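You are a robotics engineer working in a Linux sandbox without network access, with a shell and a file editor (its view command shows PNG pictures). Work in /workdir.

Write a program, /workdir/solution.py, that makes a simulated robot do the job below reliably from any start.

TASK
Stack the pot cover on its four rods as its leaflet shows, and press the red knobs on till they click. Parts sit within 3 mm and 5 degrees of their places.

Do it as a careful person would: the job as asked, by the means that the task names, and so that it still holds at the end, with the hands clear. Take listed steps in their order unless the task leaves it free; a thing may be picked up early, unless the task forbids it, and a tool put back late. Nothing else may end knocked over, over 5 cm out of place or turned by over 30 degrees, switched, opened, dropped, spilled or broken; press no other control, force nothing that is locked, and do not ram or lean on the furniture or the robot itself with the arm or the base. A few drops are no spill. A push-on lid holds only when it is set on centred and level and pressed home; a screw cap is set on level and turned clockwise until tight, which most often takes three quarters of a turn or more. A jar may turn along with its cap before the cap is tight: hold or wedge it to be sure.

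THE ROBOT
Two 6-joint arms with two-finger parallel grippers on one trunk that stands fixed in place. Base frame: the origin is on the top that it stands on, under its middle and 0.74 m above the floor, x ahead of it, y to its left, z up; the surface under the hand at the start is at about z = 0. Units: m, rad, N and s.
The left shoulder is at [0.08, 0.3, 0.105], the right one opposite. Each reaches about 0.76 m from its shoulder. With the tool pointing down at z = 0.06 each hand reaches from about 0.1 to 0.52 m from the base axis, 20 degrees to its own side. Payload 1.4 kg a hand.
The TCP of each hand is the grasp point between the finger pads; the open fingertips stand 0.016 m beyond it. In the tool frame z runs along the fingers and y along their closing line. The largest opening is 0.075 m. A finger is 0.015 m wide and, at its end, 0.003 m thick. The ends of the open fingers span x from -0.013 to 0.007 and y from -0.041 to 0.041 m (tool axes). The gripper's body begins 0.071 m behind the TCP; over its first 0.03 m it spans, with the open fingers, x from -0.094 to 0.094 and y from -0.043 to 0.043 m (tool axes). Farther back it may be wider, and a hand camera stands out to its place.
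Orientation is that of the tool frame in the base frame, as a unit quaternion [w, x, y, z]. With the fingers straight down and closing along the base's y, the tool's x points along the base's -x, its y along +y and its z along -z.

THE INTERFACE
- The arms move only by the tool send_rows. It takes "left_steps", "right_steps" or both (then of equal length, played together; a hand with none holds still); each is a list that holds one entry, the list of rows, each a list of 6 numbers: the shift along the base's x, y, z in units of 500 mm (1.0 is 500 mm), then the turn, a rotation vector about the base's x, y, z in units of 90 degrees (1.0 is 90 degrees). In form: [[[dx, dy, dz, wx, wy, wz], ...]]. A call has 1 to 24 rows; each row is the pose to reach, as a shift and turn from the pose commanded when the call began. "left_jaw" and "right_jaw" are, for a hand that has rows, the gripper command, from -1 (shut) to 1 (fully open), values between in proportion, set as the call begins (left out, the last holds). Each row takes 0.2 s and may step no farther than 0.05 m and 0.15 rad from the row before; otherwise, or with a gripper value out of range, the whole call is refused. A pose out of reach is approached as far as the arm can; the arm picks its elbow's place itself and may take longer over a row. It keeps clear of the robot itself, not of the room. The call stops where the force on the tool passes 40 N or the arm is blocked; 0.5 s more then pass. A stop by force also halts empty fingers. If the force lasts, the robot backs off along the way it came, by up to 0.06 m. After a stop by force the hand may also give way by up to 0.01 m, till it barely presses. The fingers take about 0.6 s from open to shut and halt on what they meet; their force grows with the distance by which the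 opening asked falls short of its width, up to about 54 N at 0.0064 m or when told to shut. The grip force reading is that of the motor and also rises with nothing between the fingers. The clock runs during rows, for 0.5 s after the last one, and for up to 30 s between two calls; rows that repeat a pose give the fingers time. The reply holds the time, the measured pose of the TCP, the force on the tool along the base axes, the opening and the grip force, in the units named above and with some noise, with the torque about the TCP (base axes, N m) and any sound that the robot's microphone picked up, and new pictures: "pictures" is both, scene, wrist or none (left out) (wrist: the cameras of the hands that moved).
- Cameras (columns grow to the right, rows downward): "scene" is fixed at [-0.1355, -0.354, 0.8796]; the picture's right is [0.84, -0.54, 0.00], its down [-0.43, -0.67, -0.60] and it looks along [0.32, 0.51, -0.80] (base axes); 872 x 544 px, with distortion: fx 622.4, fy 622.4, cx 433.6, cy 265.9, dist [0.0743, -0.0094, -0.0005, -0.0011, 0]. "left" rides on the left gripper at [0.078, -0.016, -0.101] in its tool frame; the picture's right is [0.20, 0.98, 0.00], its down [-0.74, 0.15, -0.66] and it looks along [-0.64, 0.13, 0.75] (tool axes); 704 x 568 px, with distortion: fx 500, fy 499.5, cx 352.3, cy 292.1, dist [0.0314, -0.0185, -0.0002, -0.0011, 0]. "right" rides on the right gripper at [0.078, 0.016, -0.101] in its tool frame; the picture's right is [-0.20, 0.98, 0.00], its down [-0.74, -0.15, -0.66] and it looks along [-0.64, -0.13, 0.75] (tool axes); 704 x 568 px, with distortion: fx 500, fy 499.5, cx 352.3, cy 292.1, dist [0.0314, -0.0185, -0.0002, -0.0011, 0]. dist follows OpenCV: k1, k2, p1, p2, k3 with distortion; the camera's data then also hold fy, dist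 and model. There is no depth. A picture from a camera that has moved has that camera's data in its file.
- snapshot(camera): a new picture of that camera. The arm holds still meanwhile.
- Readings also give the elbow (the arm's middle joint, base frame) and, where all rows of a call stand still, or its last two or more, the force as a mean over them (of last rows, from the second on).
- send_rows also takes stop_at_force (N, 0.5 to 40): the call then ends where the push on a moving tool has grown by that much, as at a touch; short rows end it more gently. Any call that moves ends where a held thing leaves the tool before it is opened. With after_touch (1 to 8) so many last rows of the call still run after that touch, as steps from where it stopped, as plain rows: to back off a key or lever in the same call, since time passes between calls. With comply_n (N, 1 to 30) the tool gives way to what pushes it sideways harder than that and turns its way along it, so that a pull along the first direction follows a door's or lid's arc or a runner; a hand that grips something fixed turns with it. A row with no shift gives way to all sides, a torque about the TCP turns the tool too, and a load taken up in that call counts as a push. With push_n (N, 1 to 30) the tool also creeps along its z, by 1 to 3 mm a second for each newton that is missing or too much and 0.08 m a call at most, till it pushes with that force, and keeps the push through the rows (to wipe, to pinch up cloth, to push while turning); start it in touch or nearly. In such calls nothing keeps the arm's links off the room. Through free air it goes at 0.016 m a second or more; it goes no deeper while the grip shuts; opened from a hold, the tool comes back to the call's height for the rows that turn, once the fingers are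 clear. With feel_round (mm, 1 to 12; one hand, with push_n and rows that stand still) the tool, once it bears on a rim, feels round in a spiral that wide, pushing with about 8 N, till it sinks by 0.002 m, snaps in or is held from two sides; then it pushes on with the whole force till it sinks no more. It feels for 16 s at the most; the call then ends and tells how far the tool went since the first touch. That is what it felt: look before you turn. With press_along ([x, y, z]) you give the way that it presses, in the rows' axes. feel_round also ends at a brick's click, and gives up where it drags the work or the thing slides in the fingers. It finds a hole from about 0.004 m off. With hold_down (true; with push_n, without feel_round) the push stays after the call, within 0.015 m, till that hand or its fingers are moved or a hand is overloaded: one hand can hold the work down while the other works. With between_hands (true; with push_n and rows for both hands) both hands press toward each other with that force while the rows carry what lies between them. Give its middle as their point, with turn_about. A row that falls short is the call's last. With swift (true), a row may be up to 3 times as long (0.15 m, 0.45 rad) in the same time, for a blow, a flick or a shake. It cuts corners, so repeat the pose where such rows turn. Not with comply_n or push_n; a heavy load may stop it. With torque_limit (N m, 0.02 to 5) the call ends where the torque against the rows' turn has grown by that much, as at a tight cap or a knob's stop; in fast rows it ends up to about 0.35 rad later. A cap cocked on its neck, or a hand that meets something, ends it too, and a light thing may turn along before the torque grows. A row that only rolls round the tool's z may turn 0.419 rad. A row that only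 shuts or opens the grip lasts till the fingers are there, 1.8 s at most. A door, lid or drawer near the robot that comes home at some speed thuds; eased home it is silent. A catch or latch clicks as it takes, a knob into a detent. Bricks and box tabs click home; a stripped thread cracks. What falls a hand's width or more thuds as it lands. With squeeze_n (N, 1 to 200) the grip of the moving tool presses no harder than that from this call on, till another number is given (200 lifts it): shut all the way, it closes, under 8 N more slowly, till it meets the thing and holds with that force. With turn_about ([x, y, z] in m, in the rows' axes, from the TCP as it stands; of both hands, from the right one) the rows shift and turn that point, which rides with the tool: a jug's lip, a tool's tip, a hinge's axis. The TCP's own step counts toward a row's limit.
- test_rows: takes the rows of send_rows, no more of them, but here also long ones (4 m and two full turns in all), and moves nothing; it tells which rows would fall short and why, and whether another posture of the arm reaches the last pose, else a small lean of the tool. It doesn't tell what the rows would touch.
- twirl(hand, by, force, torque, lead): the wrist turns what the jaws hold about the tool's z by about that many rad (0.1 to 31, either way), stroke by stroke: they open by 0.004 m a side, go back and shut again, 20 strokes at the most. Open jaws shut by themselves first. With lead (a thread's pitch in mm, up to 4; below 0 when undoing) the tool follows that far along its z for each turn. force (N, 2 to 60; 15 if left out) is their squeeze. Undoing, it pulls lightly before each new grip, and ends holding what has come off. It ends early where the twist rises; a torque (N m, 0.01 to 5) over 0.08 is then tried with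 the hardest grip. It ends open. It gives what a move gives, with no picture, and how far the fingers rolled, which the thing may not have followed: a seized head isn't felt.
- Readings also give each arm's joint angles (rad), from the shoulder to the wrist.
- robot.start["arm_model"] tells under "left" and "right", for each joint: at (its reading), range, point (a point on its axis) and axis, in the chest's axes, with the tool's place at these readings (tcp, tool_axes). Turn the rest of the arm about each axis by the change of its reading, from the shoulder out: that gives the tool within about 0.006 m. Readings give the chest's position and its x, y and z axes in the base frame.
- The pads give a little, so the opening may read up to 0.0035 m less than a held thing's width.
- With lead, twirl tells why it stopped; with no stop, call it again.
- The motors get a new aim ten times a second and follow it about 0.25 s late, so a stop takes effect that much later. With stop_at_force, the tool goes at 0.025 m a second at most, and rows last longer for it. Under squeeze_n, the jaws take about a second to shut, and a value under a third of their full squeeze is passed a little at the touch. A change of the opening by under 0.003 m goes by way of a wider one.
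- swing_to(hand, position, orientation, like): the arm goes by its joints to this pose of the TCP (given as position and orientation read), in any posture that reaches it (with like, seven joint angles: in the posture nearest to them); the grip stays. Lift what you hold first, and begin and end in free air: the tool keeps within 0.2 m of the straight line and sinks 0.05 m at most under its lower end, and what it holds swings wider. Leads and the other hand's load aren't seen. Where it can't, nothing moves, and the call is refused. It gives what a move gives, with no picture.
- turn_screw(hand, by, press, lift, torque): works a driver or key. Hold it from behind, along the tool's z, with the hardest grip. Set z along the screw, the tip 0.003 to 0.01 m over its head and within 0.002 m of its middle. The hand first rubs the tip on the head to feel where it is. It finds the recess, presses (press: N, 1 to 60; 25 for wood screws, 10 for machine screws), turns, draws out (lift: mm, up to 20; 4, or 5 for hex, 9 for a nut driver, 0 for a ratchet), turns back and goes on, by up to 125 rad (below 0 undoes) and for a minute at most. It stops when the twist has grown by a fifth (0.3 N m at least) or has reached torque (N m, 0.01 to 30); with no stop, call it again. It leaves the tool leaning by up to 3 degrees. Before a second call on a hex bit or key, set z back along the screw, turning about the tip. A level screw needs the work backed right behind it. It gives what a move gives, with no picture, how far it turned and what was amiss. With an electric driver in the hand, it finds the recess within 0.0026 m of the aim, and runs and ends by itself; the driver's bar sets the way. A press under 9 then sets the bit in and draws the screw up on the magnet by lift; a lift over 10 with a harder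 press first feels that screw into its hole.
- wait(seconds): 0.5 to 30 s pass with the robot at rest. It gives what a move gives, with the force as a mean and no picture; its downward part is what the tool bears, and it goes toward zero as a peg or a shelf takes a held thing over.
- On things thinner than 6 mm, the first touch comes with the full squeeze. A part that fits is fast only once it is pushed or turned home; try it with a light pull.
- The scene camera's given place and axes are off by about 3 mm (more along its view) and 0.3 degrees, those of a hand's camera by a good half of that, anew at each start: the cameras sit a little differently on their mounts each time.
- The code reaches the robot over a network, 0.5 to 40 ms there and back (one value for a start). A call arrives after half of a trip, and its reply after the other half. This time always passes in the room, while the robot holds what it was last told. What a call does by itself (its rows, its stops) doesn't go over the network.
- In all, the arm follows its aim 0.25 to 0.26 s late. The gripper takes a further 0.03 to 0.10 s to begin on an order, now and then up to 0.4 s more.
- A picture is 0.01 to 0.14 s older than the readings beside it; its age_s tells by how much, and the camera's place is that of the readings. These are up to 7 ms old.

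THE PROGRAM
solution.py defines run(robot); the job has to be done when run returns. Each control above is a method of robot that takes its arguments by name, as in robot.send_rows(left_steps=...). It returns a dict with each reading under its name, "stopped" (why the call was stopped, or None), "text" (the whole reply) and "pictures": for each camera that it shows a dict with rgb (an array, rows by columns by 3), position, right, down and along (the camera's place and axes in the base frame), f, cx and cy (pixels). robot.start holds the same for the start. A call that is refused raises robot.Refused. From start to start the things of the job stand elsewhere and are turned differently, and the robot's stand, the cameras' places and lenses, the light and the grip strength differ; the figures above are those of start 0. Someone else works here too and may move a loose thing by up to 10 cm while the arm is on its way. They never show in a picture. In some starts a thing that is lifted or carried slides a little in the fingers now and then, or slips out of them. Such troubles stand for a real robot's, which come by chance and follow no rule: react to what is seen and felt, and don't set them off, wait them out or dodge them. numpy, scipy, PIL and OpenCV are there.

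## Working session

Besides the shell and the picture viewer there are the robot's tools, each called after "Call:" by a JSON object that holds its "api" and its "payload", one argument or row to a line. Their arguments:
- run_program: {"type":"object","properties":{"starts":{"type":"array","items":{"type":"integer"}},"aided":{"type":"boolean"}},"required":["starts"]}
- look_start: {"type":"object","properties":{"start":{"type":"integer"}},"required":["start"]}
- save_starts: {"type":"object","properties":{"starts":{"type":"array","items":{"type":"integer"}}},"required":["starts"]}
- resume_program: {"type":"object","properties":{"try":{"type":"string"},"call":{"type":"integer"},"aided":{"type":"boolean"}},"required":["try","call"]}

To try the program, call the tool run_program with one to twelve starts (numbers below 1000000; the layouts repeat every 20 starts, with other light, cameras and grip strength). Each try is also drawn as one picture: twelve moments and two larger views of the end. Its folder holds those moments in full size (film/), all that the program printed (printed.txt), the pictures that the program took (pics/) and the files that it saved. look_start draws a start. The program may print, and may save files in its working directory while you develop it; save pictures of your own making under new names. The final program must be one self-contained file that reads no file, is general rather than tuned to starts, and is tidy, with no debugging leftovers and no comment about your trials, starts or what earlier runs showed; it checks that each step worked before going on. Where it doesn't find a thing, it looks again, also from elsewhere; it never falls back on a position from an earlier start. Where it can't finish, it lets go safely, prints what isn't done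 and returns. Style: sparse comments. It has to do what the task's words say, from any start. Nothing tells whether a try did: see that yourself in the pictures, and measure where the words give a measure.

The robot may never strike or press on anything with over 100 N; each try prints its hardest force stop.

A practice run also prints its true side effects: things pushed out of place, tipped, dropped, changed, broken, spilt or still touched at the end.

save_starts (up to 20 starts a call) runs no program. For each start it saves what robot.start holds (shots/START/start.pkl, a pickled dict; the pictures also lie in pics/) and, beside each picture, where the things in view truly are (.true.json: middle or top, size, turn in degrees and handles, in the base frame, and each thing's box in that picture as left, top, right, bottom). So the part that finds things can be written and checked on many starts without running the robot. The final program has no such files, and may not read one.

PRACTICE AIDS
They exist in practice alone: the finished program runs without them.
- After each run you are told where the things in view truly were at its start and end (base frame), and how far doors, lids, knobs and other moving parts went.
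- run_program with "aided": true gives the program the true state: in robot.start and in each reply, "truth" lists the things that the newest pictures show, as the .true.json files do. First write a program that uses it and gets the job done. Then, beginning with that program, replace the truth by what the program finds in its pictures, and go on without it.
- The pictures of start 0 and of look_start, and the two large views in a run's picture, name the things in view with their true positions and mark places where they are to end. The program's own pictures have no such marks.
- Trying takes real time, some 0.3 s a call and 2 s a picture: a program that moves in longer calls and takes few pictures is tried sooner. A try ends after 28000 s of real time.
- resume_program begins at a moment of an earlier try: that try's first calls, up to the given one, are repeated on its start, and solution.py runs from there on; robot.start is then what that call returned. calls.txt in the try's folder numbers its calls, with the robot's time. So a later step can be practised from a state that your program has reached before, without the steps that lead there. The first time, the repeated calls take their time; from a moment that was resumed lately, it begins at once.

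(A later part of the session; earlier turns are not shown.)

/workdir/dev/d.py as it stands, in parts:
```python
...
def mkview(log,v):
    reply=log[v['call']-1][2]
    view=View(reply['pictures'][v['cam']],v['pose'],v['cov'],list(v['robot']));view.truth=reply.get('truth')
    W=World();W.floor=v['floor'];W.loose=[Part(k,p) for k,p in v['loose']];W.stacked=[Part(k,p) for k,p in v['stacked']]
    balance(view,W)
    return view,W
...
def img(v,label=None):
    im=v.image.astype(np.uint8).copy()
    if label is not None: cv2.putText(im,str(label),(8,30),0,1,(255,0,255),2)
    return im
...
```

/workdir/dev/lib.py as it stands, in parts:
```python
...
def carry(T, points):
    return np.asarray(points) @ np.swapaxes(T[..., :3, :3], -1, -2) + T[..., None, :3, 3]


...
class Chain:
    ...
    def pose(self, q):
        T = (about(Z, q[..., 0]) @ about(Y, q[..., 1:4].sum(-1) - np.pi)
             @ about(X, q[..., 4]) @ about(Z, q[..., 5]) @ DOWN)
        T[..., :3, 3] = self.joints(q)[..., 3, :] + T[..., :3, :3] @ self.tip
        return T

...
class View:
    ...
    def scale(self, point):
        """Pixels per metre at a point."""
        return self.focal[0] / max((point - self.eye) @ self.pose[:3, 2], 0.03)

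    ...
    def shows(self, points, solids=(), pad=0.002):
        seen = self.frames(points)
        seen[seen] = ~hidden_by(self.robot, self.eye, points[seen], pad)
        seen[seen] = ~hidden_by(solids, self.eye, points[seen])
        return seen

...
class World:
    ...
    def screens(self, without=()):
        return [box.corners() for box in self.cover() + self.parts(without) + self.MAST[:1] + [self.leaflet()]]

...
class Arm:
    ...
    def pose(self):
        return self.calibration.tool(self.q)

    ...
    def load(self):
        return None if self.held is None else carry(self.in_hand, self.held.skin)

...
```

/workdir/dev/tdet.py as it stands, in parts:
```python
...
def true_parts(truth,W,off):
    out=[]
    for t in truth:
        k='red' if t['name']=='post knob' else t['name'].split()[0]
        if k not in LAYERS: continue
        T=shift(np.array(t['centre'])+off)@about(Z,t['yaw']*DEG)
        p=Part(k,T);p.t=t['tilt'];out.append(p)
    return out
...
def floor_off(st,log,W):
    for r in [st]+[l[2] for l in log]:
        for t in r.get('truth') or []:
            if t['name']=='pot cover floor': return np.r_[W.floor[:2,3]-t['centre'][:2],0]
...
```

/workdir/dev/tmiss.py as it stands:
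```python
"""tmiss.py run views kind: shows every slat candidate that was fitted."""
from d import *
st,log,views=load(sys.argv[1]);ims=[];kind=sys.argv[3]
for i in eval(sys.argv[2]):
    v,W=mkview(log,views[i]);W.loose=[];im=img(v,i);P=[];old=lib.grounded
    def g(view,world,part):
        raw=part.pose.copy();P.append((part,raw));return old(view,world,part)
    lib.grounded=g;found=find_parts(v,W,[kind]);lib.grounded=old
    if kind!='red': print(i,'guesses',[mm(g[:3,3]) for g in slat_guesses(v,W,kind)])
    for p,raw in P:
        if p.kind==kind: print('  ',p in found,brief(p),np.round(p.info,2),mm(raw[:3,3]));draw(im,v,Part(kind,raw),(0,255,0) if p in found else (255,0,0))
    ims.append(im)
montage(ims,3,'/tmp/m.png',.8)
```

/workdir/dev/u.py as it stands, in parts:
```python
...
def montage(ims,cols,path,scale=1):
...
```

Call:
{"api": "run_program", "payload": {
  "starts": [204,205,206,210],
  "aided": true
}}

```text
start 204: the program ran to its end; ended at 443 s after 251 calls; force stops 0; side effects: none; picture: runs/017_start204/film.png
truly, at the start (base frame, m): yellow slat middle [0.395, 0.175, 0.027], turned 0.0 degrees; yellow slat middle [0.417, -0.442, 0.024], turned 170.0 degrees; blue slat middle [0.401, 0.087, 0.027], turned 21.0 degrees; white slat middle [0.401, 0.326, 0.027], turned -146.0 degrees; white slat middle [0.317, -0.202, 0.027], turned 5.0 degrees; post knob middle [0.165, 0.116, 0.014], turned -67.0 degrees; post knob middle [0.155, 0.298, 0.013], turned 155.0 degrees; post knob middle [0.183, -0.203, 0.014], turned -47.0 degrees; post knob middle [0.461, -0.138, 0.026], turned 179.0 degrees; slat board middle [0.36, -0.05, 0.01], turned -90.0 degrees; pot cover floor middle [0.315, -0.05, 0.071], turned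 -90.0 degrees; pot cover leaflet middle [0.638, -0.07, 0.133], turned -89.0 degrees
truly, at the end (base frame, m): yellow slat middle [0.38, -0.049, 0.043], turned -90.0 degrees; yellow slat middle [0.252, -0.05, 0.043], turned -90.0 degrees; blue slat middle [0.315, 0.013, 0.073], turned 0.0 degrees; blue slat middle [0.315, -0.114, 0.073], turned 0.0 degrees; white slat middle [0.38, -0.049, 0.103], turned 90.0 degrees; white slat middle [0.252, -0.049, 0.103], turned 90.0 degrees; post knob middle [0.251, 0.014, 0.132], turned -147.0 degrees; post knob middle [0.379, 0.014, 0.132], turned -32.0 degrees; post knob middle [0.379, -0.114, 0.132], turned 37.0 degrees; post knob middle [0.251, -0.114, 0.132], turned -164.0 degrees; pot cover floor middle [0.315, -0.05, 0.071], turned -90.0 degrees; slat board middle [0.36, -0.05, 0.01], turned -90.0 degrees
Trouble: the knob is no longer where it was seen.
The pot cover is stacked.
real 646 waiting 560 sim 443 calls 251 views 73

start 205: the program ran to its end; ended at 505 s after 291 calls; force stops 0; side effects: none; picture: runs/017_start205/film.png
truly, at the start (base frame, m): yellow slat middle [0.395, 0.125, 0.027], turned 0.0 degrees; yellow slat middle [0.312, -0.213, 0.027], turned 0.0 degrees; blue slat middle [0.444, 0.244, 0.027], turned -28.0 degrees; blue slat middle [0.167, -0.328, 0.02], turned 102.0 degrees; white slat middle [0.156, 0.074, 0.014], turned 93.0 degrees; white slat middle [0.451, -0.444, 0.027], turned -151.0 degrees; post knob middle [0.482, -0.052, 0.026], turned -154.0 degrees; post knob middle [0.134, 0.184, 0.013], turned 121.0 degrees; post knob middle [0.491, -0.168, 0.026], turned -133.0 degrees; post knob middle [0.319, -0.451, 0.026], turned 130.0 degrees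; slat board middle [0.36, -0.1, 0.01], turned -90.0 degrees; pot cover floor middle [0.315, -0.1, 0.071], turned -90.0 degrees; pot cover leaflet middle [0.644, -0.107, 0.133], turned -89.0 degrees
truly, at the end (base frame, m): yellow slat middle [0.252, -0.1, 0.043], turned -90.0 degrees; yellow slat middle [0.38, -0.1, 0.043], turned 90.0 degrees; blue slat middle [0.315, -0.036, 0.073], turned 0.0 degrees; blue slat middle [0.315, -0.164, 0.073], turned -180.0 degrees; white slat middle [0.38, -0.099, 0.103], turned 90.0 degrees; white slat middle [0.251, -0.099, 0.103], turned -90.0 degrees; post knob middle [0.379, -0.036, 0.132], turned -161.0 degrees; post knob middle [0.379, -0.164, 0.132], turned 46.0 degrees; post knob middle [0.251, -0.164, 0.132], turned -120.0 degrees; post knob middle [0.251, -0.036, 0.132], turned -103.0 degrees; pot cover floor middle [0.315, -0.1, 0.071], turned -90.0 degrees; slat board middle [0.36, -0.1, 0.01], turned -90.0 degrees
Trouble: the blue slat is not where it was seen.
Trouble: the blue slat has shifted too far in the fingers.
The pot cover is stacked.
real 762 waiting 646 sim 505 calls 291 views 81

start 206: the program ran to its end; ended at 552 s after 292 calls; force stops 0; side effects: none; picture: runs/017_start206/film.png
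truly, at the start (base frame, m): yellow slat middle [0.154, 0.172, 0.014], turned -104.0 degrees; yellow slat middle [0.41, -0.366, 0.027], turned -127.0 degrees; blue slat middle [0.386, 0.116, 0.027], turned 6.0 degrees; blue slat middle [0.168, -0.456, 0.022], turned -119.0 degrees; white slat middle [0.327, -0.009, 0.027], turned -27.0 degrees; white slat middle [0.256, -0.306, 0.027], turned -8.0 degrees; post knob middle [0.203, -0.208, 0.026], turned 36.0 degrees; post knob middle [0.326, 0.227, 0.026], turned -34.0 degrees; post knob middle [0.203, -0.057, 0.026], turned -174.0 degrees; post knob middle [0.331, -0.528, 0.026], turned 104.0 degrees; slat board middle [0.36, -0.15, 0.01], turned -90.0 degrees; pot cover floor middle [0.315, -0.15, 0.071], turned -90.0 degrees; pot cover leaflet middle [0.653, -0.15, 0.133], turned -89.0 degrees
truly, at the end (base frame, m): yellow slat middle [0.378, -0.15, 0.043], turned -90.0 degrees; yellow slat middle [0.25, -0.15, 0.043], turned -90.0 degrees; blue slat middle [0.316, -0.213, 0.073], turned 0.0 degrees; blue slat middle [0.316, -0.086, 0.073], turned 0.0 degrees; white slat middle [0.25, -0.15, 0.103], turned 90.0 degrees; white slat middle [0.38, -0.151, 0.103], turned -90.0 degrees; post knob middle [0.251, -0.214, 0.132], turned 150.0 degrees; post knob middle [0.379, -0.086, 0.132], turned -15.0 degrees; post knob middle [0.379, -0.214, 0.132], turned -37.0 degrees; post knob middle [0.251, -0.086, 0.132], turned -136.0 degrees; pot cover floor middle [0.315, -0.15, 0.071], turned -90.0 degrees; slat board middle [0.36, -0.15, 0.01], turned -90.0 degrees
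Trouble: the blue slat is no longer where it was seen.
Trouble: the blue slat is not where it was seen.
Trouble: the blue slat is not where it was seen.
The pot cover is stacked.
real 806 waiting 672 sim 552 calls 292 views 81

start 210: the program ran to its end; ended at 858 s after 395 calls; force stops 0; side effects: none; picture: runs/017_start210/film.png
truly, at the start (base frame, m): yellow slat middle [0.395, 0.075, 0.027], turned 0.0 degrees; yellow slat middle [0.409, -0.48, 0.027], turned 65.0 degrees; blue slat middle [0.328, 0.165, 0.027], turned -25.0 degrees; blue slat middle [0.463, -0.197, 0.027], turned -97.0 degrees; white slat middle [0.346, -0.022, 0.027], turned 164.0 degrees; white slat middle [0.141, -0.373, 0.014], turned -108.0 degrees; post knob middle [0.216, 0.152, 0.026], turned 148.0 degrees; post knob middle [0.203, -0.067, 0.026], turned 82.0 degrees; post knob middle [0.141, -0.032, 0.013], turned 121.0 degrees; post knob middle [0.139, -0.207, 0.013], turned 36.0 degrees; slat board middle [0.36, -0.15, 0.01], turned -90.0 degrees; pot cover floor middle [0.315, -0.15, 0.071], turned -90.0 degrees; pot cover leaflet middle [0.636, -0.152, 0.133], turned -90.0 degrees
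truly, at the end (base frame, m): yellow slat middle [0.378, -0.15, 0.043], turned 90.0 degrees; yellow slat middle [0.25, -0.15, 0.043], turned -90.0 degrees; blue slat middle [0.316, -0.085, 0.073], turned 0.0 degrees; blue slat middle [0.316, -0.214, 0.073], turned -180.0 degrees; white slat middle [0.251, -0.149, 0.103], turned 90.0 degrees; white slat middle [0.379, -0.151, 0.103], turned 90.0 degrees; post knob middle [0.251, -0.086, 0.132], turned 170.0 degrees; post knob middle [0.379, -0.214, 0.132], turned -148.0 degrees; post knob middle [0.379, -0.086, 0.132], turned 172.0 degrees; post knob middle [0.251, -0.214, 0.132], turned -110.0 degrees; pot cover floor middle [0.315, -0.15, 0.071], turned -90.0 degrees; slat board middle [0.36, -0.15, 0.01], turned -90.0 degrees
Trouble: no white slat was found.
Trouble: no white slat was found.
Trouble: no white slat was found.
Trouble: no white slat was found.
Trouble: no white slat was found.
Trouble: no white slat was found.
Trouble: no white slat was found.
Trouble: the white slat is not where it was seen.
Trouble: the white slat is no longer where it was seen.
Trouble: the white slat is not where it was seen.
The pot cover is stacked.
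real 1165 waiting 973 sim 858 calls 395 views 128
```

```bash
cd /workdir && grep -n "white\|search\|TROUBLE\|pre-grasp" runs/017_start210/trace.txt | grep -v "found white \[34" | cut -c1-150 | sed -n 1,75p
```

```text
45:[25 t=74] search left 48.8 of 270.1
50:[28 t=84] search right 27.2 of 229.1
55:[31 t=94] search right 25.5 of 204.7
57:[33 t=103] search right 21.3 of 179.9
64:[39 t=124]   pre-grasp 0.8731 0.5197 [ 0.7  0.9  1.   9.5  2.8 -1. ]
89:[61 t=164]   pre-grasp 0.9157 0.4837 [-0.5 -0.3 -3.5 -9.7  4.4 -0.3]
111:[80 t=198]   pre-grasp 0.7829 0.5592 [-0.1 -0.3  0.9 -1.4 -0.4 -2.1]
134:[101 t=234]   pre-grasp 0.86 0.4759 [-0.2 -0.2  0.6  0.9 -0.6 -0.8]
153:[118 t=260] plan ('left', 'white [340.6 -20.8  26.8] yaw 164 tilt 0 m 0.85 s 0.68', 'seat', 'lean', 40, array([ 1.8,  0. , 11.9]), 0.4, array([ 24
156:[120 t=263] plan ('left', 'white [343.2 -21.8  26.9] yaw 164 tilt 0 m 0.81 s 1.87', 'seat', 'lean', 40, array([ 1.8,  0. , 11.9]), 0.6, array([ 24
158:[122 t=268]   pre-grasp 0.8548 0.3273 [-0.1 -0.2  0.3 -0.   4.6  0.4]
178:[140 t=295] search right 19.5 of 123.3
182:[142 t=301] search right 12.5 of 104.0
187:[144 t=304] search right 11.6 of 91.1
189:[146 t=310] search left 10.5 of 79.2
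191:[149 t=319] TROUBLE no white slat was found
194:[151 t=324] search right 5.7 of 69.1
196:[153 t=330] search left 4.6 of 63.3
199:[156 t=340] search left 4.9 of 58.6
201:[159 t=351] search left 4.8 of 53.6
205:[162 t=361] TROUBLE no white slat was found
208:[164 t=366] search right 2.8 of 49.5
210:[166 t=372] search right 3.7 of 46.6
213:[168 t=377] search right 2.8 of 43.0
217:[170 t=381] search left 2.9 of 40.2
221:[173 t=391] TROUBLE no white slat was found
224:[175 t=395] search left 3.5 of 37.7
227:[178 t=404] search right 2.1 of 33.7
230:[182 t=418] search right 2.0 of 31.7
232:[184 t=423] search right 1.6 of 29.8
234:[186 t=429] TROUBLE no white slat was found
237:[188 t=434] search right 1.4 of 28.1
239:[190 t=439] search right 1.4 of 26.9
242:[192 t=446] search left 1.4 of 25.3
244:[195 t=454] search left 1.0 of 23.8
249:[197 t=458] TROUBLE no white slat was found
252:[199 t=462] search right 1.0 of 22.9
254:[201 t=469] search left 0.6 of 21.9
256:[204 t=478] search right 1.0 of 21.2
258:[207 t=489] search left 0.6 of 20.0
262:[210 t=500] TROUBLE no white slat was found
265:[212 t=506] search right 0.6 of 19.2
269:[214 t=512] search left 0.4 of 18.6
271:[217 t=521] search left 0.5 of 18.2
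274:[219 t=528] search right 0.4 of 17.8
277:[222 t=539] TROUBLE no white slat was found
280:[224 t=545] search right 0.4 of 17.3
284:[226 t=552] search left 0.2 of 16.9
287:[229 t=563] search left 0.3 of 16.6
290:[232 t=573]     found white [ 137.1 -374.    14. ] yaw 72 tilt 90 m 0.71 s 1.13 new
291:[232 t=573] plan ('right', 'white [ 137.1 -374.    14. ] yaw 72 tilt 90 m 0.71 s 1.13', 'relay', 'lean', -20, array([ 7. ,  0. , 18.6]), 3.1, arra
293:[236 t=586]   forget white [ 137.1 -374.    14. ] yaw 72 tilt 90 m 0.71 s 0.50
294:[236 t=586] TROUBLE the white slat is not where it was seen
297:[238 t=589] search right 17.1 of 76.5
299:[240 t=596]     found white [ 140. -375.   14.] yaw 72 tilt 90 m 0.86 s 1.18 new
300:[240 t=596] plan ('right', 'white [ 140. -375.   14.] yaw 72 tilt 90 m 0.86 s 1.18', 'relay', 'lean', -20, array([ 7. ,  0. , 18.6]), 2.9, array([
302:[242 t=601]     found white [ 138.4 -373.7   14. ] yaw 72 tilt 90 m 0.90 s 1.43 [-1.6  1.3  0. ]
303:[242 t=601] plan ('right', 'white [ 138.4 -373.7   14. ] yaw 72 tilt 90 m 0.90 s 1.43', 'relay', 'lean', -20, array([ 7. ,  0. , 18.6]), 2.2, arra
307:[245 t=606]   pre-grasp 0.1231 0.7984 [-1.3 -6.9  0.2  1.   0.6  9.8]
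308:[245 t=606] TROUBLE the white slat is no longer where it was seen
309:[245 t=606] plan ('right', 'white [ 138.4 -373.7   14. ] yaw 72 tilt 90 m 0.90 s 1.43', 'relay', 'lean', 14, array([37. ,  0. ,  4.1]), 4.1, array
311:[247 t=611]   forget white [ 138.4 -373.7   14. ] yaw 72 tilt 90 m 0.90 s 0.50
312:[247 t=611] TROUBLE the white slat is not where it was seen
315:[249 t=615] search right 15.2 of 107.3
317:[251 t=622]     found white [ 103.3 -443.2   14. ] yaw 72 tilt 90 m 0.87 s 1.16 new
318:[251 t=622] plan ('right', 'white [ 103.3 -443.2   14. ] yaw 72 tilt 90 m 0.87 s 1.16', 'relay', 'lean', 0, array([-4.,  0., 14.]), 1.2, array([ 1
320:[253 t=627]     found white [ 103.8 -442.6   14.1] yaw 72 tilt 90 m 0.84 s 0.95 [0.5 0.6 0. ]
321:[253 t=627] plan ('right', 'white [ 103.8 -442.6   14.1] yaw 72 tilt 90 m 0.84 s 0.95', 'relay', 'lean', 0, array([-4.,  0., 14.]), 1.2, array([ 1
323:[255 t=633]   pre-grasp 0.8532 0.6452 [ 0.8  0.1  1.1 -3.2  5.3  6.7]
332:[265 t=649] plan ('right', 'white [ 160. -510.   15.] yaw -90 tilt 0 m 0.84 s 0.40', 'seat', 'lean', 19, array([-4.,  0.,  5.]), 0.1, array([ 376.
334:[267 t=654]     found white [ 149.7 -514.7   15. ] yaw 92 tilt 0 m 0.84 s 1.75 [-10.3  -4.7   0. ]
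335:[267 t=654] plan ('right', 'white [ 149.7 -514.7   15. ] yaw 92 tilt 0 m 0.84 s 1.75', 'seat', 'lean', 19, array([-4.,  0.,  5.]), -0.0, array([ 3
337:[269 t=658]   pre-grasp 0.8741 0.5232 [-0.1  0.1  1.1  2.3  6.6  2. ]
359:[289 t=690]   pre-grasp 0.8801 1.0 [-1.2  0.5  0.5  1.6 -0.5  0.1]
385:[309 t=718]   pre-grasp 0.8292 1.0 [ 0.  -0.2  1.  -2.5  2.2 -0.1]
```

```bash
cd /workdir/dev && python3 tdet.py 017_start210 2>&1 | cut -c1-170 | tail -30; for r in 205 206; do grep -B6 -A2 TROUBLE ../runs/017_start$r/trace.txt | grep -v "settle" | cut -c1-150; done
```

```text
017_start210/1 MISS white [ 138.2 -372.7   14. ] tilt 90 share 1.00 px 0.9
017_start210/35 FALSE white [ 462.5 -181.2   33.1] yaw 89 tilt 30 m 0.70 s 0.97 [  0.7    0.84   0.   -10.     0.64   1.  ]
017_start210/44 OFF red [137.7 -32.3  12.9] yaw -149 tilt 99 m 0.84 s 1.34 d=[-0.5 -0.7 -0.1] true tilt 90 [0.84 1.   0.49 1.   1.  ]
017_start210/58 MISS white [ 138.2 -372.7   14. ] tilt 90 share 1.00 px 1.3
017_start210/85 MISS white [ 103.2 -441.7   14. ] tilt 90 share 0.86 px 2.3
017_start210/92 OFF white [ 149.7 -514.7   15. ] yaw 92 tilt 0 m 0.84 s 1.75 d=[ 1.5 -1.   0. ] true tilt 180 [ 0.84  1.   18.16  0.    0.98  1.  ]
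017_start210/93 OFF white [ 149.6 -514.5   15. ] yaw 92 tilt 0 m 0.87 s 0.66 d=[ 1.4 -0.8  0. ] true tilt 180 [ 0.87  0.52 10.    0.    0.68  1.  ]
017_start210/127 FALSE white [ 523.4 -310.5   27.8] yaw 101 tilt 61 m 0.66 s 0.41 [0.66 0.57 0.   8.73 0.86 1.  ]
017_start210 found,false,off,miss,time [117.       2.       3.       3.     176.4634]
[89 t=193]   look 25 left True 0.68 [0.4 1.2 0.5 0.1 1.3 0.5]
[89 t=193]   on rods 0.8316 0.2961 1.0 [-0.  -0.1  0.2  3.9  1.3  0.4]
[89 t=193] plan ('right', 'blue [ 172.  -328.9   20.4] yaw 102 tilt 27 m 0.74 s 0.72', 'seat', 'lean', 0, array([11.,  0.,  5.]), 7.2, array([ 321.8, 
[92 t=199]   look 26 right False nan [0. 0. 0. 0. 0. 0.]
[92 t=199]     found red [ 326.6 -449.3   25.7] yaw -0 tilt 0 m 0.62 s 1.29 [  0.7 -10.4   0.8]
[92 t=199]   forget blue [ 172.  -328.9   20.4] yaw 102 tilt 27 m 0.74 s 0.50
[92 t=199] TROUBLE the blue slat is not where it was seen
[94 t=202]     found red [ 336.  -452.7   25.5] yaw -0 tilt 0 m 0.84 s 0.37 [ 9.4 -3.4 -0.2]
[94 t=202]     found white [ 467.3 -444.9   27.3] yaw 30 tilt 0 m 0.82 s 0.35 [ 8.6 -0.7  0.1]
--
[100 t=216]   ease [  2.2  -2.2 -11.2  -1.7  -5.9  -2.1] [-1.9  0.1  0.2]
[101 t=216]   ease [-0.3  1.7 -1.2  5.8  4.4 -2.6] [0.1 1.1 1.6]
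[101 t=216]   at grasp [-0.3  1.7 -1.2  5.8  4.4 -2.6]
[102 t=217]   gripped 0.0272 [-0.2  1.9 -0.9  4.5 -0.8  1.2] [0.05 0.97 1.64]
[105 t=223]   in hand 0.7673 0.3576 [ -0.7   0.3  -1.5  -2.  -70.6  -5.5]
[105 t=223]   look 30 right True 0.81 [-0.2  0.3  0.  -1.  -0.8  2.4]
[105 t=223] TROUBLE the blue slat has shifted too far in the fingers
[107 t=226]   in hand 0.8148 0.3576 [-0.1  0.   0.  -1.6 -0.  -0.1]
[107 t=226]   look 31 right True 0.84 [-0.2  0.3  0.  -0.8 -0.8  2. ]
[99 t=216] plan ('right', 'blue [ 165.3 -456.6   22.5] yaw 61 tilt 8 m 0.76 s 0.49', 'seat', 'lean', 14, array([-4.,  0.,  5.]), -0.4, array([ 312.1, 
[102 t=226]   look 26 right False nan [0. 0. 0. 0. 0. 0.]
[102 t=226]     found blue [ 165.8 -455.6   22.5] yaw 61 tilt 8 m 0.78 s 1.77 [0.6 1.  0. ]
[102 t=226] plan ('right', 'blue [ 165.8 -455.6   22.5] yaw 61 tilt 8 m 0.78 s 1.77', 'seat', 'lean', 14, array([-4.,  0.,  5.]), -0.3, array([ 312.1,
[104 t=230]   look 27 right False nan [0. 0. 0. 0. 0. 0.]
[104 t=230]   pre-grasp 0.1287 0.5789 [-0.2  0.   0.1 -1.3  2.  -2.3]
[104 t=230] TROUBLE the blue slat is no longer where it was seen
[104 t=230] plan ('right', 'blue [384.3 115.6  27.2] yaw 6 tilt 0 m 0.64 s 0.54', 'seat', 'lean', 40, array([ 1.8,  0. , 11.9]), 0.8, array([ 312.1, -
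[106 t=238]   look 28 right False nan [0. 0. 0. 0. 0. 0.]
--
[126 t=268]   on rods 0.843 0.2353 1.0 [ 0.1  0.5  0.5 -3.  -6.8 -1.1]
[126 t=268] plan ('right', 'blue [ 165.8 -455.6   22.5] yaw 61 tilt 8 m 0.78 s 1.77', 'seat', 'lean', 0, array([-4.,  0.,  5.]), 1.7, array([312.5, -8
[128 t=274]   look 34 right False nan [0. 0. 0. 0. 0. 0.]
[128 t=274]     found red [ 329.8 -528.    25.5] yaw 0 tilt 0 m 0.85 s 1.45 [2.2 2.1 0.2]
[128 t=274]     found blue [ 125.7 -401.1   15.2] yaw 74 tilt 0 m 0.74 s 0.60 new
[128 t=274]   forget blue [ 165.8 -455.6   22.5] yaw 61 tilt 8 m 0.78 s 0.50
[128 t=274] TROUBLE the blue slat is not where it was seen
[128 t=274] plan ('right', 'blue [ 125.7 -401.1   15.2] yaw 74 tilt 0 m 0.74 s 0.60', 'seat', 'lean', 0, array([-4.,  0.,  5.]), 1.9, array([312.5, -8
[130 t=282]   look 35 right False nan [0. 0. 0. 0. 0. 0.]
[130 t=282]     found red [ 329.9 -529.6   25.6] yaw -0 tilt 0 m 0.94 s 1.44 [ 0.1 -1.6  0.1]
[130 t=282]   forget blue [ 125.7 -401.1   15.2] yaw 74 tilt 0 m 0.74 s 0.50
[130 t=282] TROUBLE the blue slat is not where it was seen
[132 t=286]     found red [ 328.1 -529.6   25.4] yaw -0 tilt 0 m 0.87 s 0.42 [-1.7  0.  -0.2]
[132 t=286]     found white [ 252.9 -306.2   27.3] yaw 172 tilt 0 m 0.87 s 0.45 [ 0.2 -0.3 -0.7]
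```

```bash
cd /workdir/dev && cat > tseen.py <<'E'
"""tseen.py run kind: views in which a true part of the kind (index by nearness to xy) is partly in frame."""
from tdet import *
st,log,views=load(sys.argv[1]);kind=sys.argv[2];xy=np.array(eval(sys.argv[3]));ims=[];last=None
for i,d in enumerate(views):
    if i>int(sys.argv[4]): break
    v,W=mkview(log,d)
    tp=[t for t in true_parts((v.truth or [])+(st['truth'] if last is None else []),W,floor_off(st,log,W)) if t.kind==kind and np.linalg.norm(t.pose[:2,3]-xy)<.1]
    if tp: last=tp[0]
    t=last
    if t is None or d['held']: continue
    sh=v.shows(carry(t.pose,t.skin),W.screens(W.loose)).mean()
    if sh>.15 and (d['cam']!='scene' or i<45):
        print(i,d['cam'],round(sh,2),round(v.scale(t.pose[:3,3])/1000,1));ims.append(img(v,i))
montage(ims,5,'/tmp/m.png',.5)
E
python3 tseen.py 017_start210 white "[.138,-.373]" 90 | tr '\n' ';'
```

```text
1 left 1.0 0.9;10 right 0.37 2.0;41 left 0.99 1.4;42 scene 0.34 0.6;45 right 0.26 1.6;46 left 0.23 1.8;48 right 0.26 1.4;51 left 0.5 1.1;56 left 0.65 1.1;58 left 1.0 1.3;61 right 0.42 1.9;63 right 0.36 2.4;70 right 0.52 1.7;71 left 0.51 1.2;79 left 0.7 1.4;80 left 1.0 1.3;81 right 0.62 2.3;83 right 0.92 1.8;84 right 0.91 2.2;85 right 0.86 2.3;86 right 0.68 1.8;88 right 0.91 1.8;89 right 0.88 2.1;90 right 0.8 2.8;
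```

View /tmp/m.png

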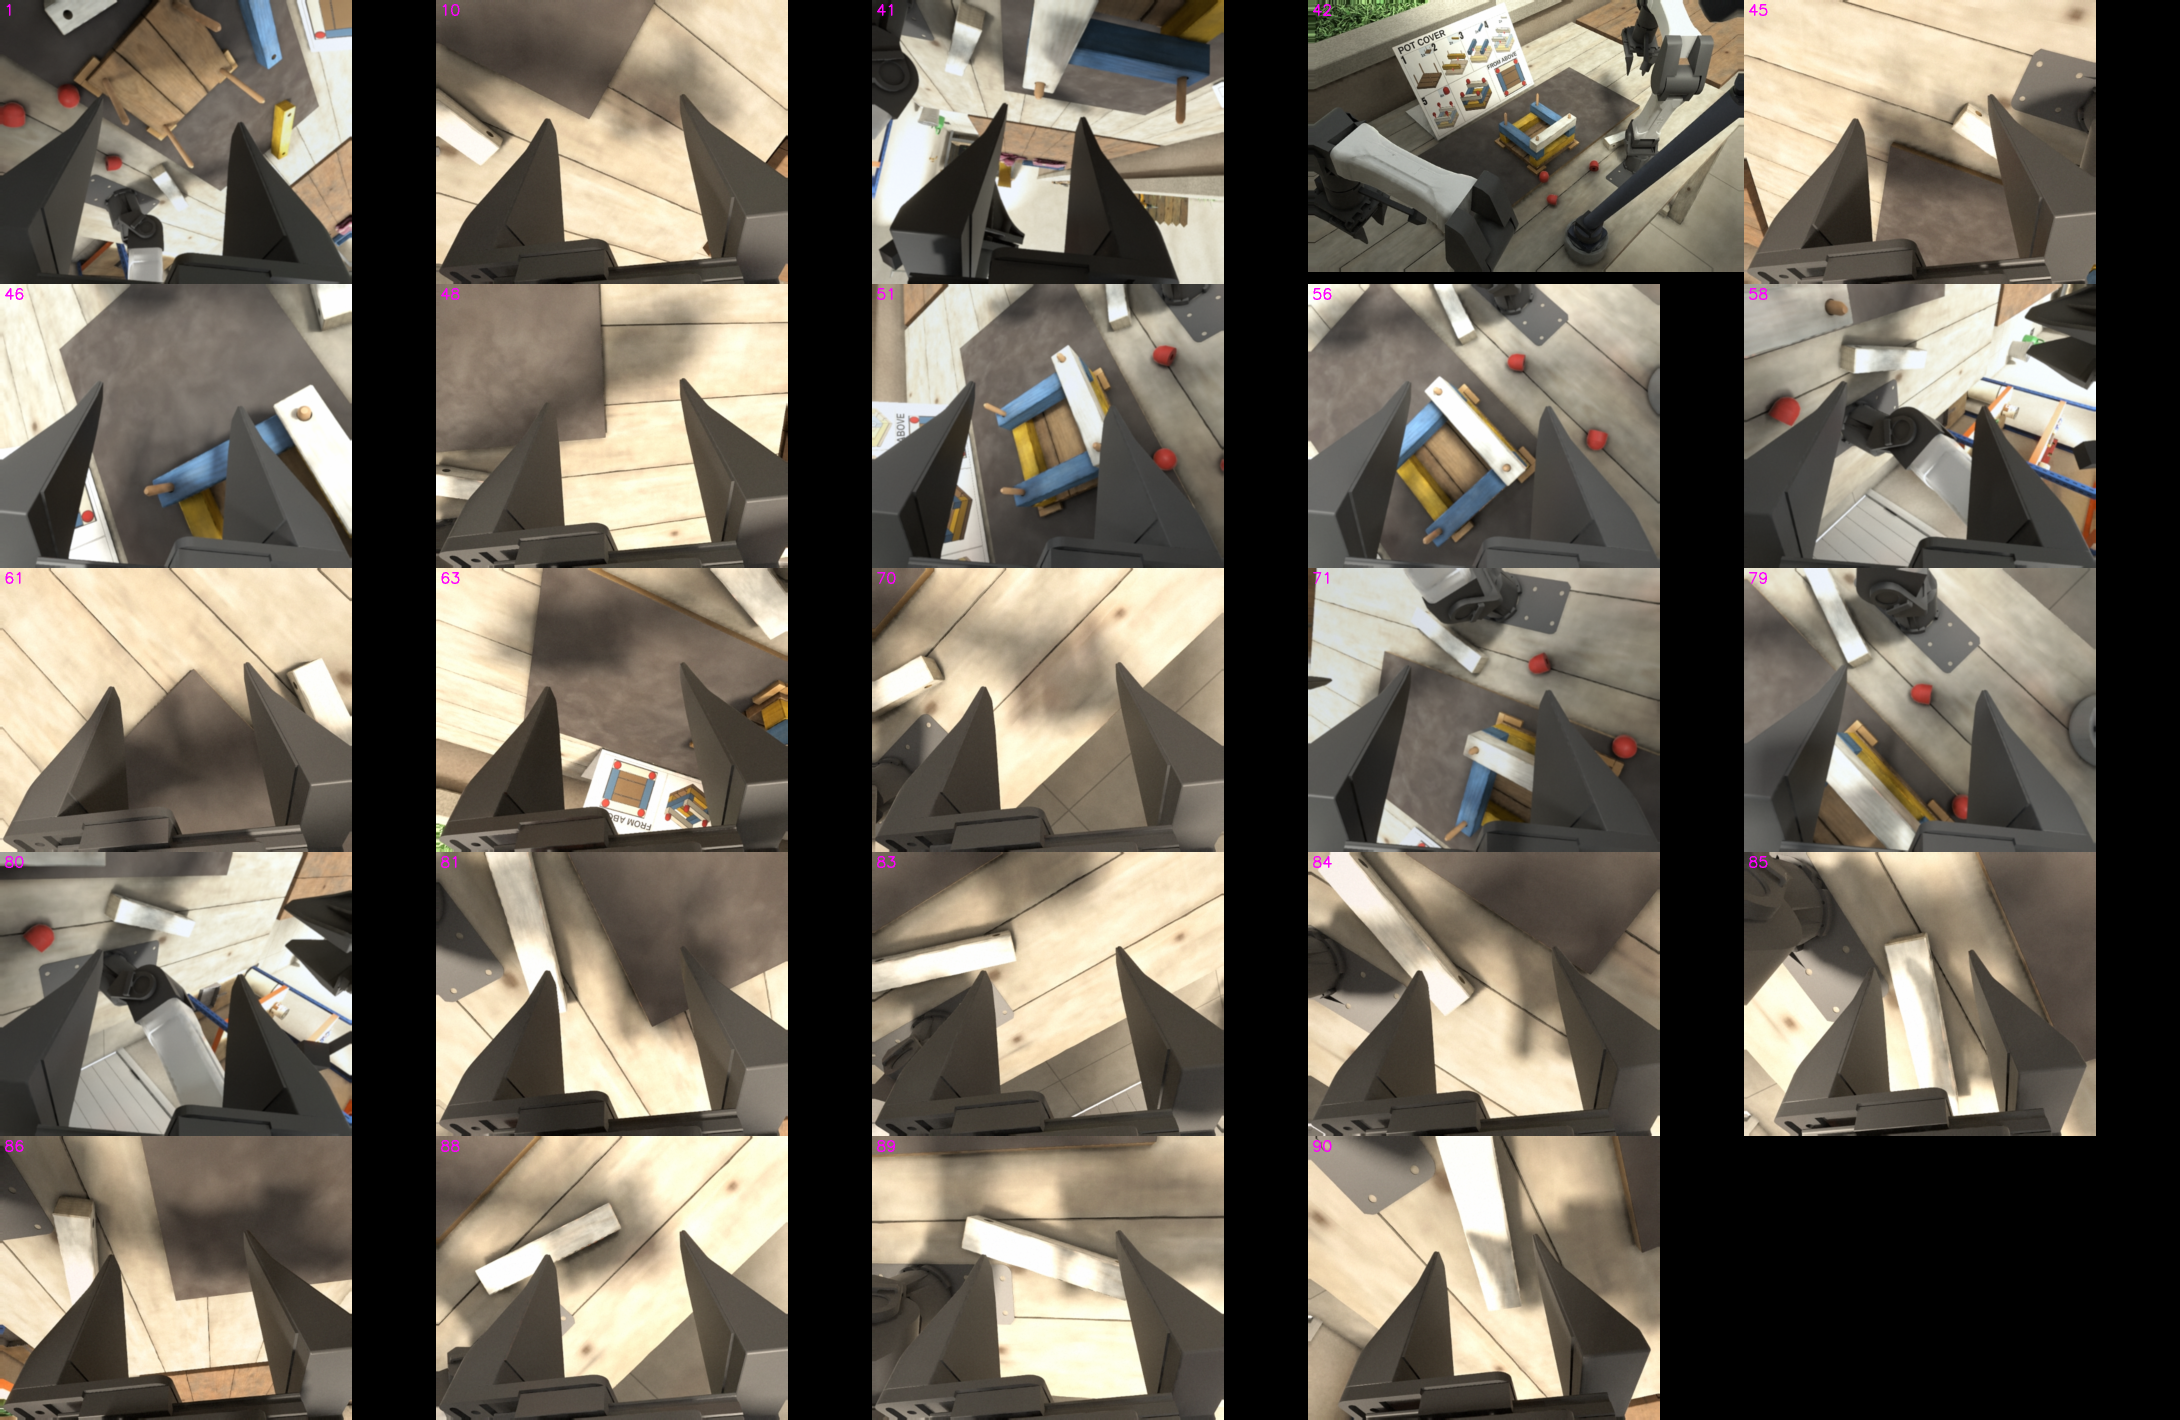

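```bash
cd /workdir && ls /tmp/final_v1.py && ls runs | tail -4 && cd dev && python3 tmiss.py 017_start210 "[41,56,58,70,79,81,85,86,71]" white | cut -c1-260
```

```text
/tmp/final_v1.py
017_start204
017_start205
017_start206
017_start210
41 guesses [array([ 248., -356.,   35.]), array([ 220., -632.,   35.]), array([ 140., -360.,   35.]), array([ 252., -316.,   35.]), array([ 248., -224.,   35.]), array([ 168., -284.,   35.])]
   False white [ 248.3 -345.9   26. ] yaw 90 tilt 90 m 0.92 s 0.05 [ 0.92  0.19 -4.24  0.    1.    1.  ] [ 248.3 -345.2   26.9]
   False white [ 224.3 -640.7   14.3] yaw 90 tilt 90 m 0.68 s 0.48 [ 0.68  0.83  0.   -3.99  1.    1.  ] [ 224.4 -638.6   14.9]
   True white [ 138.7 -370.8   13.8] yaw 72 tilt 90 m 0.68 s 1.05 [  0.68   0.93   0.   -11.89   0.95   1.  ] [ 138.9 -370.    15.3]
   False white [ 248.3 -345.5   26.1] yaw 90 tilt 90 m 0.91 s 0.05 [ 0.91  0.19  0.   -4.28  1.    1.  ] [ 248.3 -344.7   27. ]
   False white [ 159.5 -306.3   14. ] yaw 72 tilt 90 m 0.58 s 0.23 [ 0.58  0.4   0.   -3.97  0.89  1.  ] [ 159.9 -305.    15.4]
56 guesses [array([ 260., -152.,   35.]), array([ 256., -188.,   35.]), array([ 132., -372.,   35.]), array([ 204., -280.,   35.]), array([ 132., -252.,   35.]), array([348., -88.,  35.])]
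   False white [ 136.5 -371.8   29.4] yaw 71 tilt 89 m 0.61 s 0.35 [  0.61   0.58 -10.     0.     0.99   0.  ] [ 136.5 -371.8   29.4]
58 guesses [array([ 140., -368.,   35.]), array([ 156., -292.,   35.]), array([ 148., -232.,   35.]), array([  20., -508.,   35.]), array([ 180., -700.,   35.]), array([ 224., -292.,   35.])]
   False white [ 138.  -373.8   14. ] yaw 72 tilt 90 m 0.65 s 1.16 [  0.65   1.     0.68 -15.98   0.94   1.  ] [ 138.  -373.8   14. ]
   False white [ 174.1 -761.8   15. ] yaw 3 tilt 0 m 0.46 s 0.17 [ 0.46  0.48 -0.04 -6.56  0.99  1.  ] [ 174.1 -761.8   15. ]
70 guesses [array([ 112., -412.,   35.]), array([ 140., -464.,   35.]), array([  88., -376.,   35.]), array([  60., -476.,   35.]), array([  12., -544.,   35.]), array([  12., -632.,   35.])]
79 guesses [array([ 276., -144.,   35.]), array([ 136., -372.,   35.]), array([ 168., -172.,   35.]), array([ 128., -252.,   35.]), array([ 224., -232.,   35.]), array([ 164., -248.,   35.])]
   False white [ 138.3 -372.5   14.2] yaw 72 tilt 90 m 0.71 s 0.48 [  0.71   0.63   0.   -10.     0.99   1.  ] [ 138.4 -372.    15.4]
81 guesses [array([ 156., -336.,   35.]), array([  72., -416.,   35.]), array([ 124., -548.,   35.]), array([ 132., -484.,   35.]), array([ 212., -604.,   35.]), array([ 160., -588.,   35.])]
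   False white [ 148.7 -352.6   26.3] yaw 72 tilt 1 m 0.80 s 0.43 [ 0.8   0.45  0.   -0.29  1.    0.  ] [ 148.7 -352.6   26.3]
   False white [ 128.6 -521.6   22.2] yaw 89 tilt 79 m 0.70 s 0.70 [  0.7    0.67 -10.     0.     0.98   1.  ] [ 129.5 -519.2   25.3]
85 guesses [array([ 104., -424.,   35.]), array([  80., -380.,   35.]), array([ 172., -364.,   35.]), array([ 240., -372.,   35.])]
   False white [ 103.3 -446.5   15.1] yaw 72 tilt 0 m 0.41 s 1.08 [ 0.41  0.75 -1.72  0.73  1.    1.  ] [ 103.3 -446.5   15.1]
86 guesses [array([ 120., -380.,   35.]), array([ 404., -524.,   35.]), array([  64., -476.,   35.]), array([ 312., -648.,   35.]), array([ 176., -380.,   35.]), array([  20., -452.,   35.])]
   False white [ 183.2 -400.2   15. ] yaw 90 tilt 84 m 0.36 s 1.30 [  0.36   0.85   0.   -20.     1.     1.  ] [ 183.2 -400.2   15. ]
   False white [  20.6 -457.    13.9] yaw 89 tilt 90 m 0.27 s 0.17 [ 0.27  0.33 -6.37 -6.39  1.    1.  ] [  20.6 -457.    14.9]
71 guesses [array([ 288., -232.,   35.]), array([ 124., -248.,   35.]), array([ 164., -244.,   35.]), array([ 284., -192.,   35.]), array([ 292., -164.,   35.]), array([ 156., -308.,   35.])]
   False white [ 151.3 -240.4   14.2] yaw 90 tilt 90 m 0.37 s 1.09 [  0.37   0.96 -19.95   0.     0.9    1.  ] [ 151.2 -240.1   15. ]
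   False white [ 151.4 -332.4   13.9] yaw 72 tilt 90 m 0.34 s 0.50 [  0.34   0.68  -2.45 -10.     0.97   1.  ] [ 151.4 -332.4   14.9]
```

View /tmp/m.png

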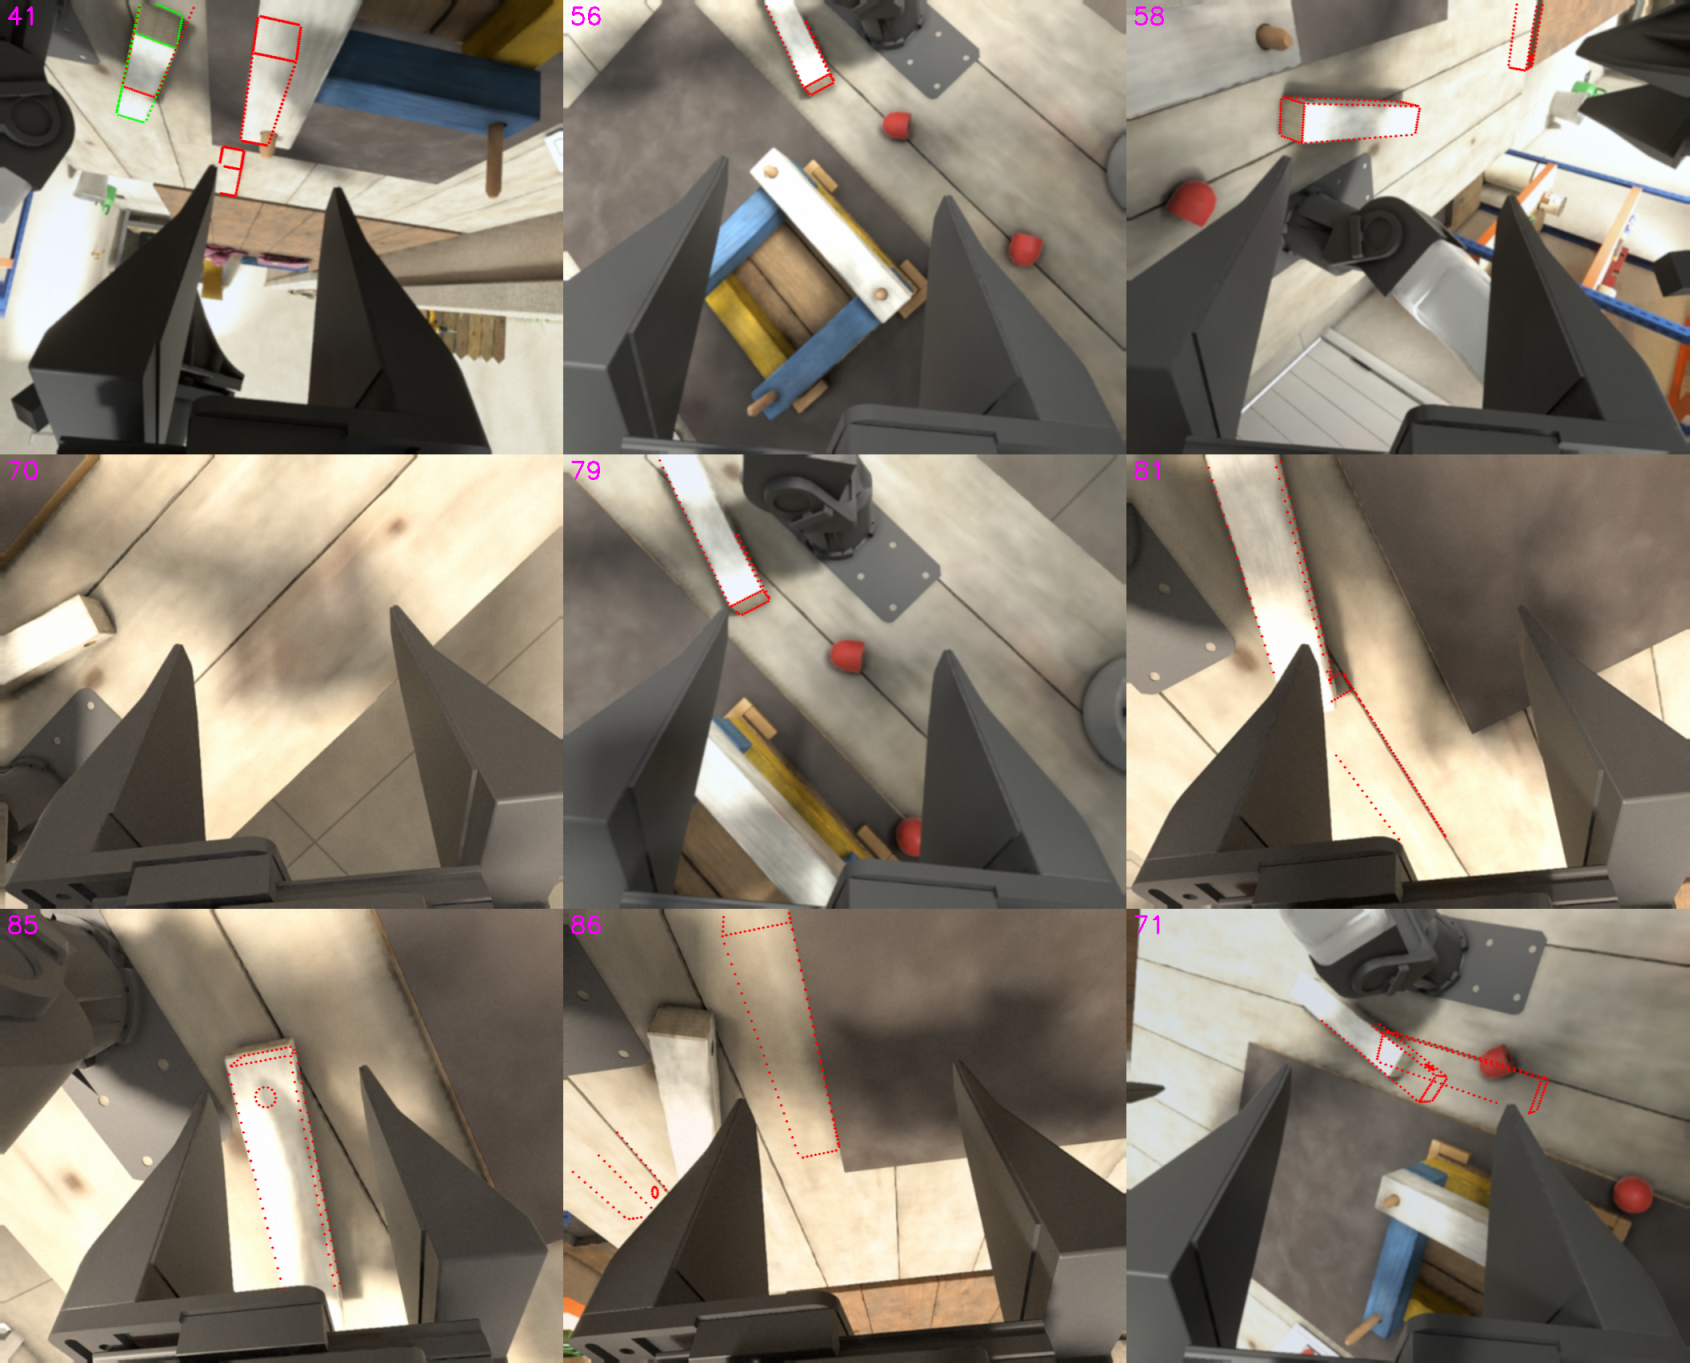

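```bash
cd /workdir/dev && nproc && free -g | head -2 && cat par.sh && ls ../runs | wc -l && for r in ../runs/*; do [ -f $r/log.pkl ] && basename $r; done | tr '\n' ' '; cat u.py | head -30
```

```text
2
               total        used        free      shared  buff/cache   available
Mem:               3           0           3           0           0           3
#!/bin/bash
# par.sh script argA argB
export OMP_NUM_THREADS=1 OPENBLAS_NUM_THREADS=1
cd /workdir; (timeout 560 python3 $1 $2 > /tmp/a.txt 2>&1 &  timeout 560 python3 $1 $3 > /tmp/b.txt 2>&1; wait); cat /tmp/a.txt /tmp/b.txt; date
59
002_start0 003_start11 003_start16 004_start11 005_start8 007_start8 008_start0 009_start25 009_start27 011_start30 011_start34 011_start37 011_start45 012_start21 012_start22 012_start23 012_start24 012_start26 012_start29 012_start33 012_start34 014_start22 014_start32 014_start35 014_start38 014_start39 014_start40 014_start44 014_start47 014_start48 014_start51 014_start56 014_start57 015_start35 015_start42 015_start43 015_start46 015_start48 015_start49 015_start53 015_start55 017_start204 017_start205 017_start206 017_start210 import numpy as np, cv2, pickle, json, glob, sys, os
sys.path.insert(0,'/workdir/dev')
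np.set_printoptions(precision=4,suppress=True,linewidth=200)
def montage(ims,cols,path,scale=1):
    h=max(i.shape[0] for i in ims);w=max(i.shape[1] for i in ims)
    rows=(len(ims)+cols-1)//cols
    M=np.zeros((rows*h,cols*w,3),np.uint8)
    for k,i in enumerate(ims):
        if i.ndim==2: i=np.dstack([i]*3)
        M[k//cols*h:k//cols*h+i.shape[0],k%cols*w:k%cols*w+i.shape[1]]=i
    if scale!=1: M=cv2.resize(M,None,fx=scale,fy=scale,interpolation=cv2.INTER_AREA if scale<1 else cv2.INTER_CUBIC)
    cv2.imwrite(path,M[:,:,::-1])
def camRT(p):
    R=np.array([p['right'],p['down'],p['along']]).T
    u,_,v=np.linalg.svd(R); return u@v,np.array(p['position'])
def proj(p,X,R=None,t=None):
    if R is None: R,t=camRT(p)
    Y=(np.asarray(X)-t)@R
    x=Y[...,0]/Y[...,2];y=Y[...,1]/Y[...,2];k1,k2,p1,p2,k3=p['dist']
    r=x*x+y*y;g=1+k1*r+k2*r*r
    return np.stack([p['f']*(x*g+2*p1*x*y+p2*(r+2*x*x))+p['cx'],p['fy']*(y*g+p1*(r+2*y*y)+2*p2*x*y)+p['cy']],-1)
def line(im,a,b,c=(0,255,0)):
    if np.abs(np.r_[a,b]).max()<5000: cv2.line(im,tuple(int(round(v*16)) for v in a),tuple(int(round(v*16)) for v in b),c,1,cv2.LINE_AA,4)
```

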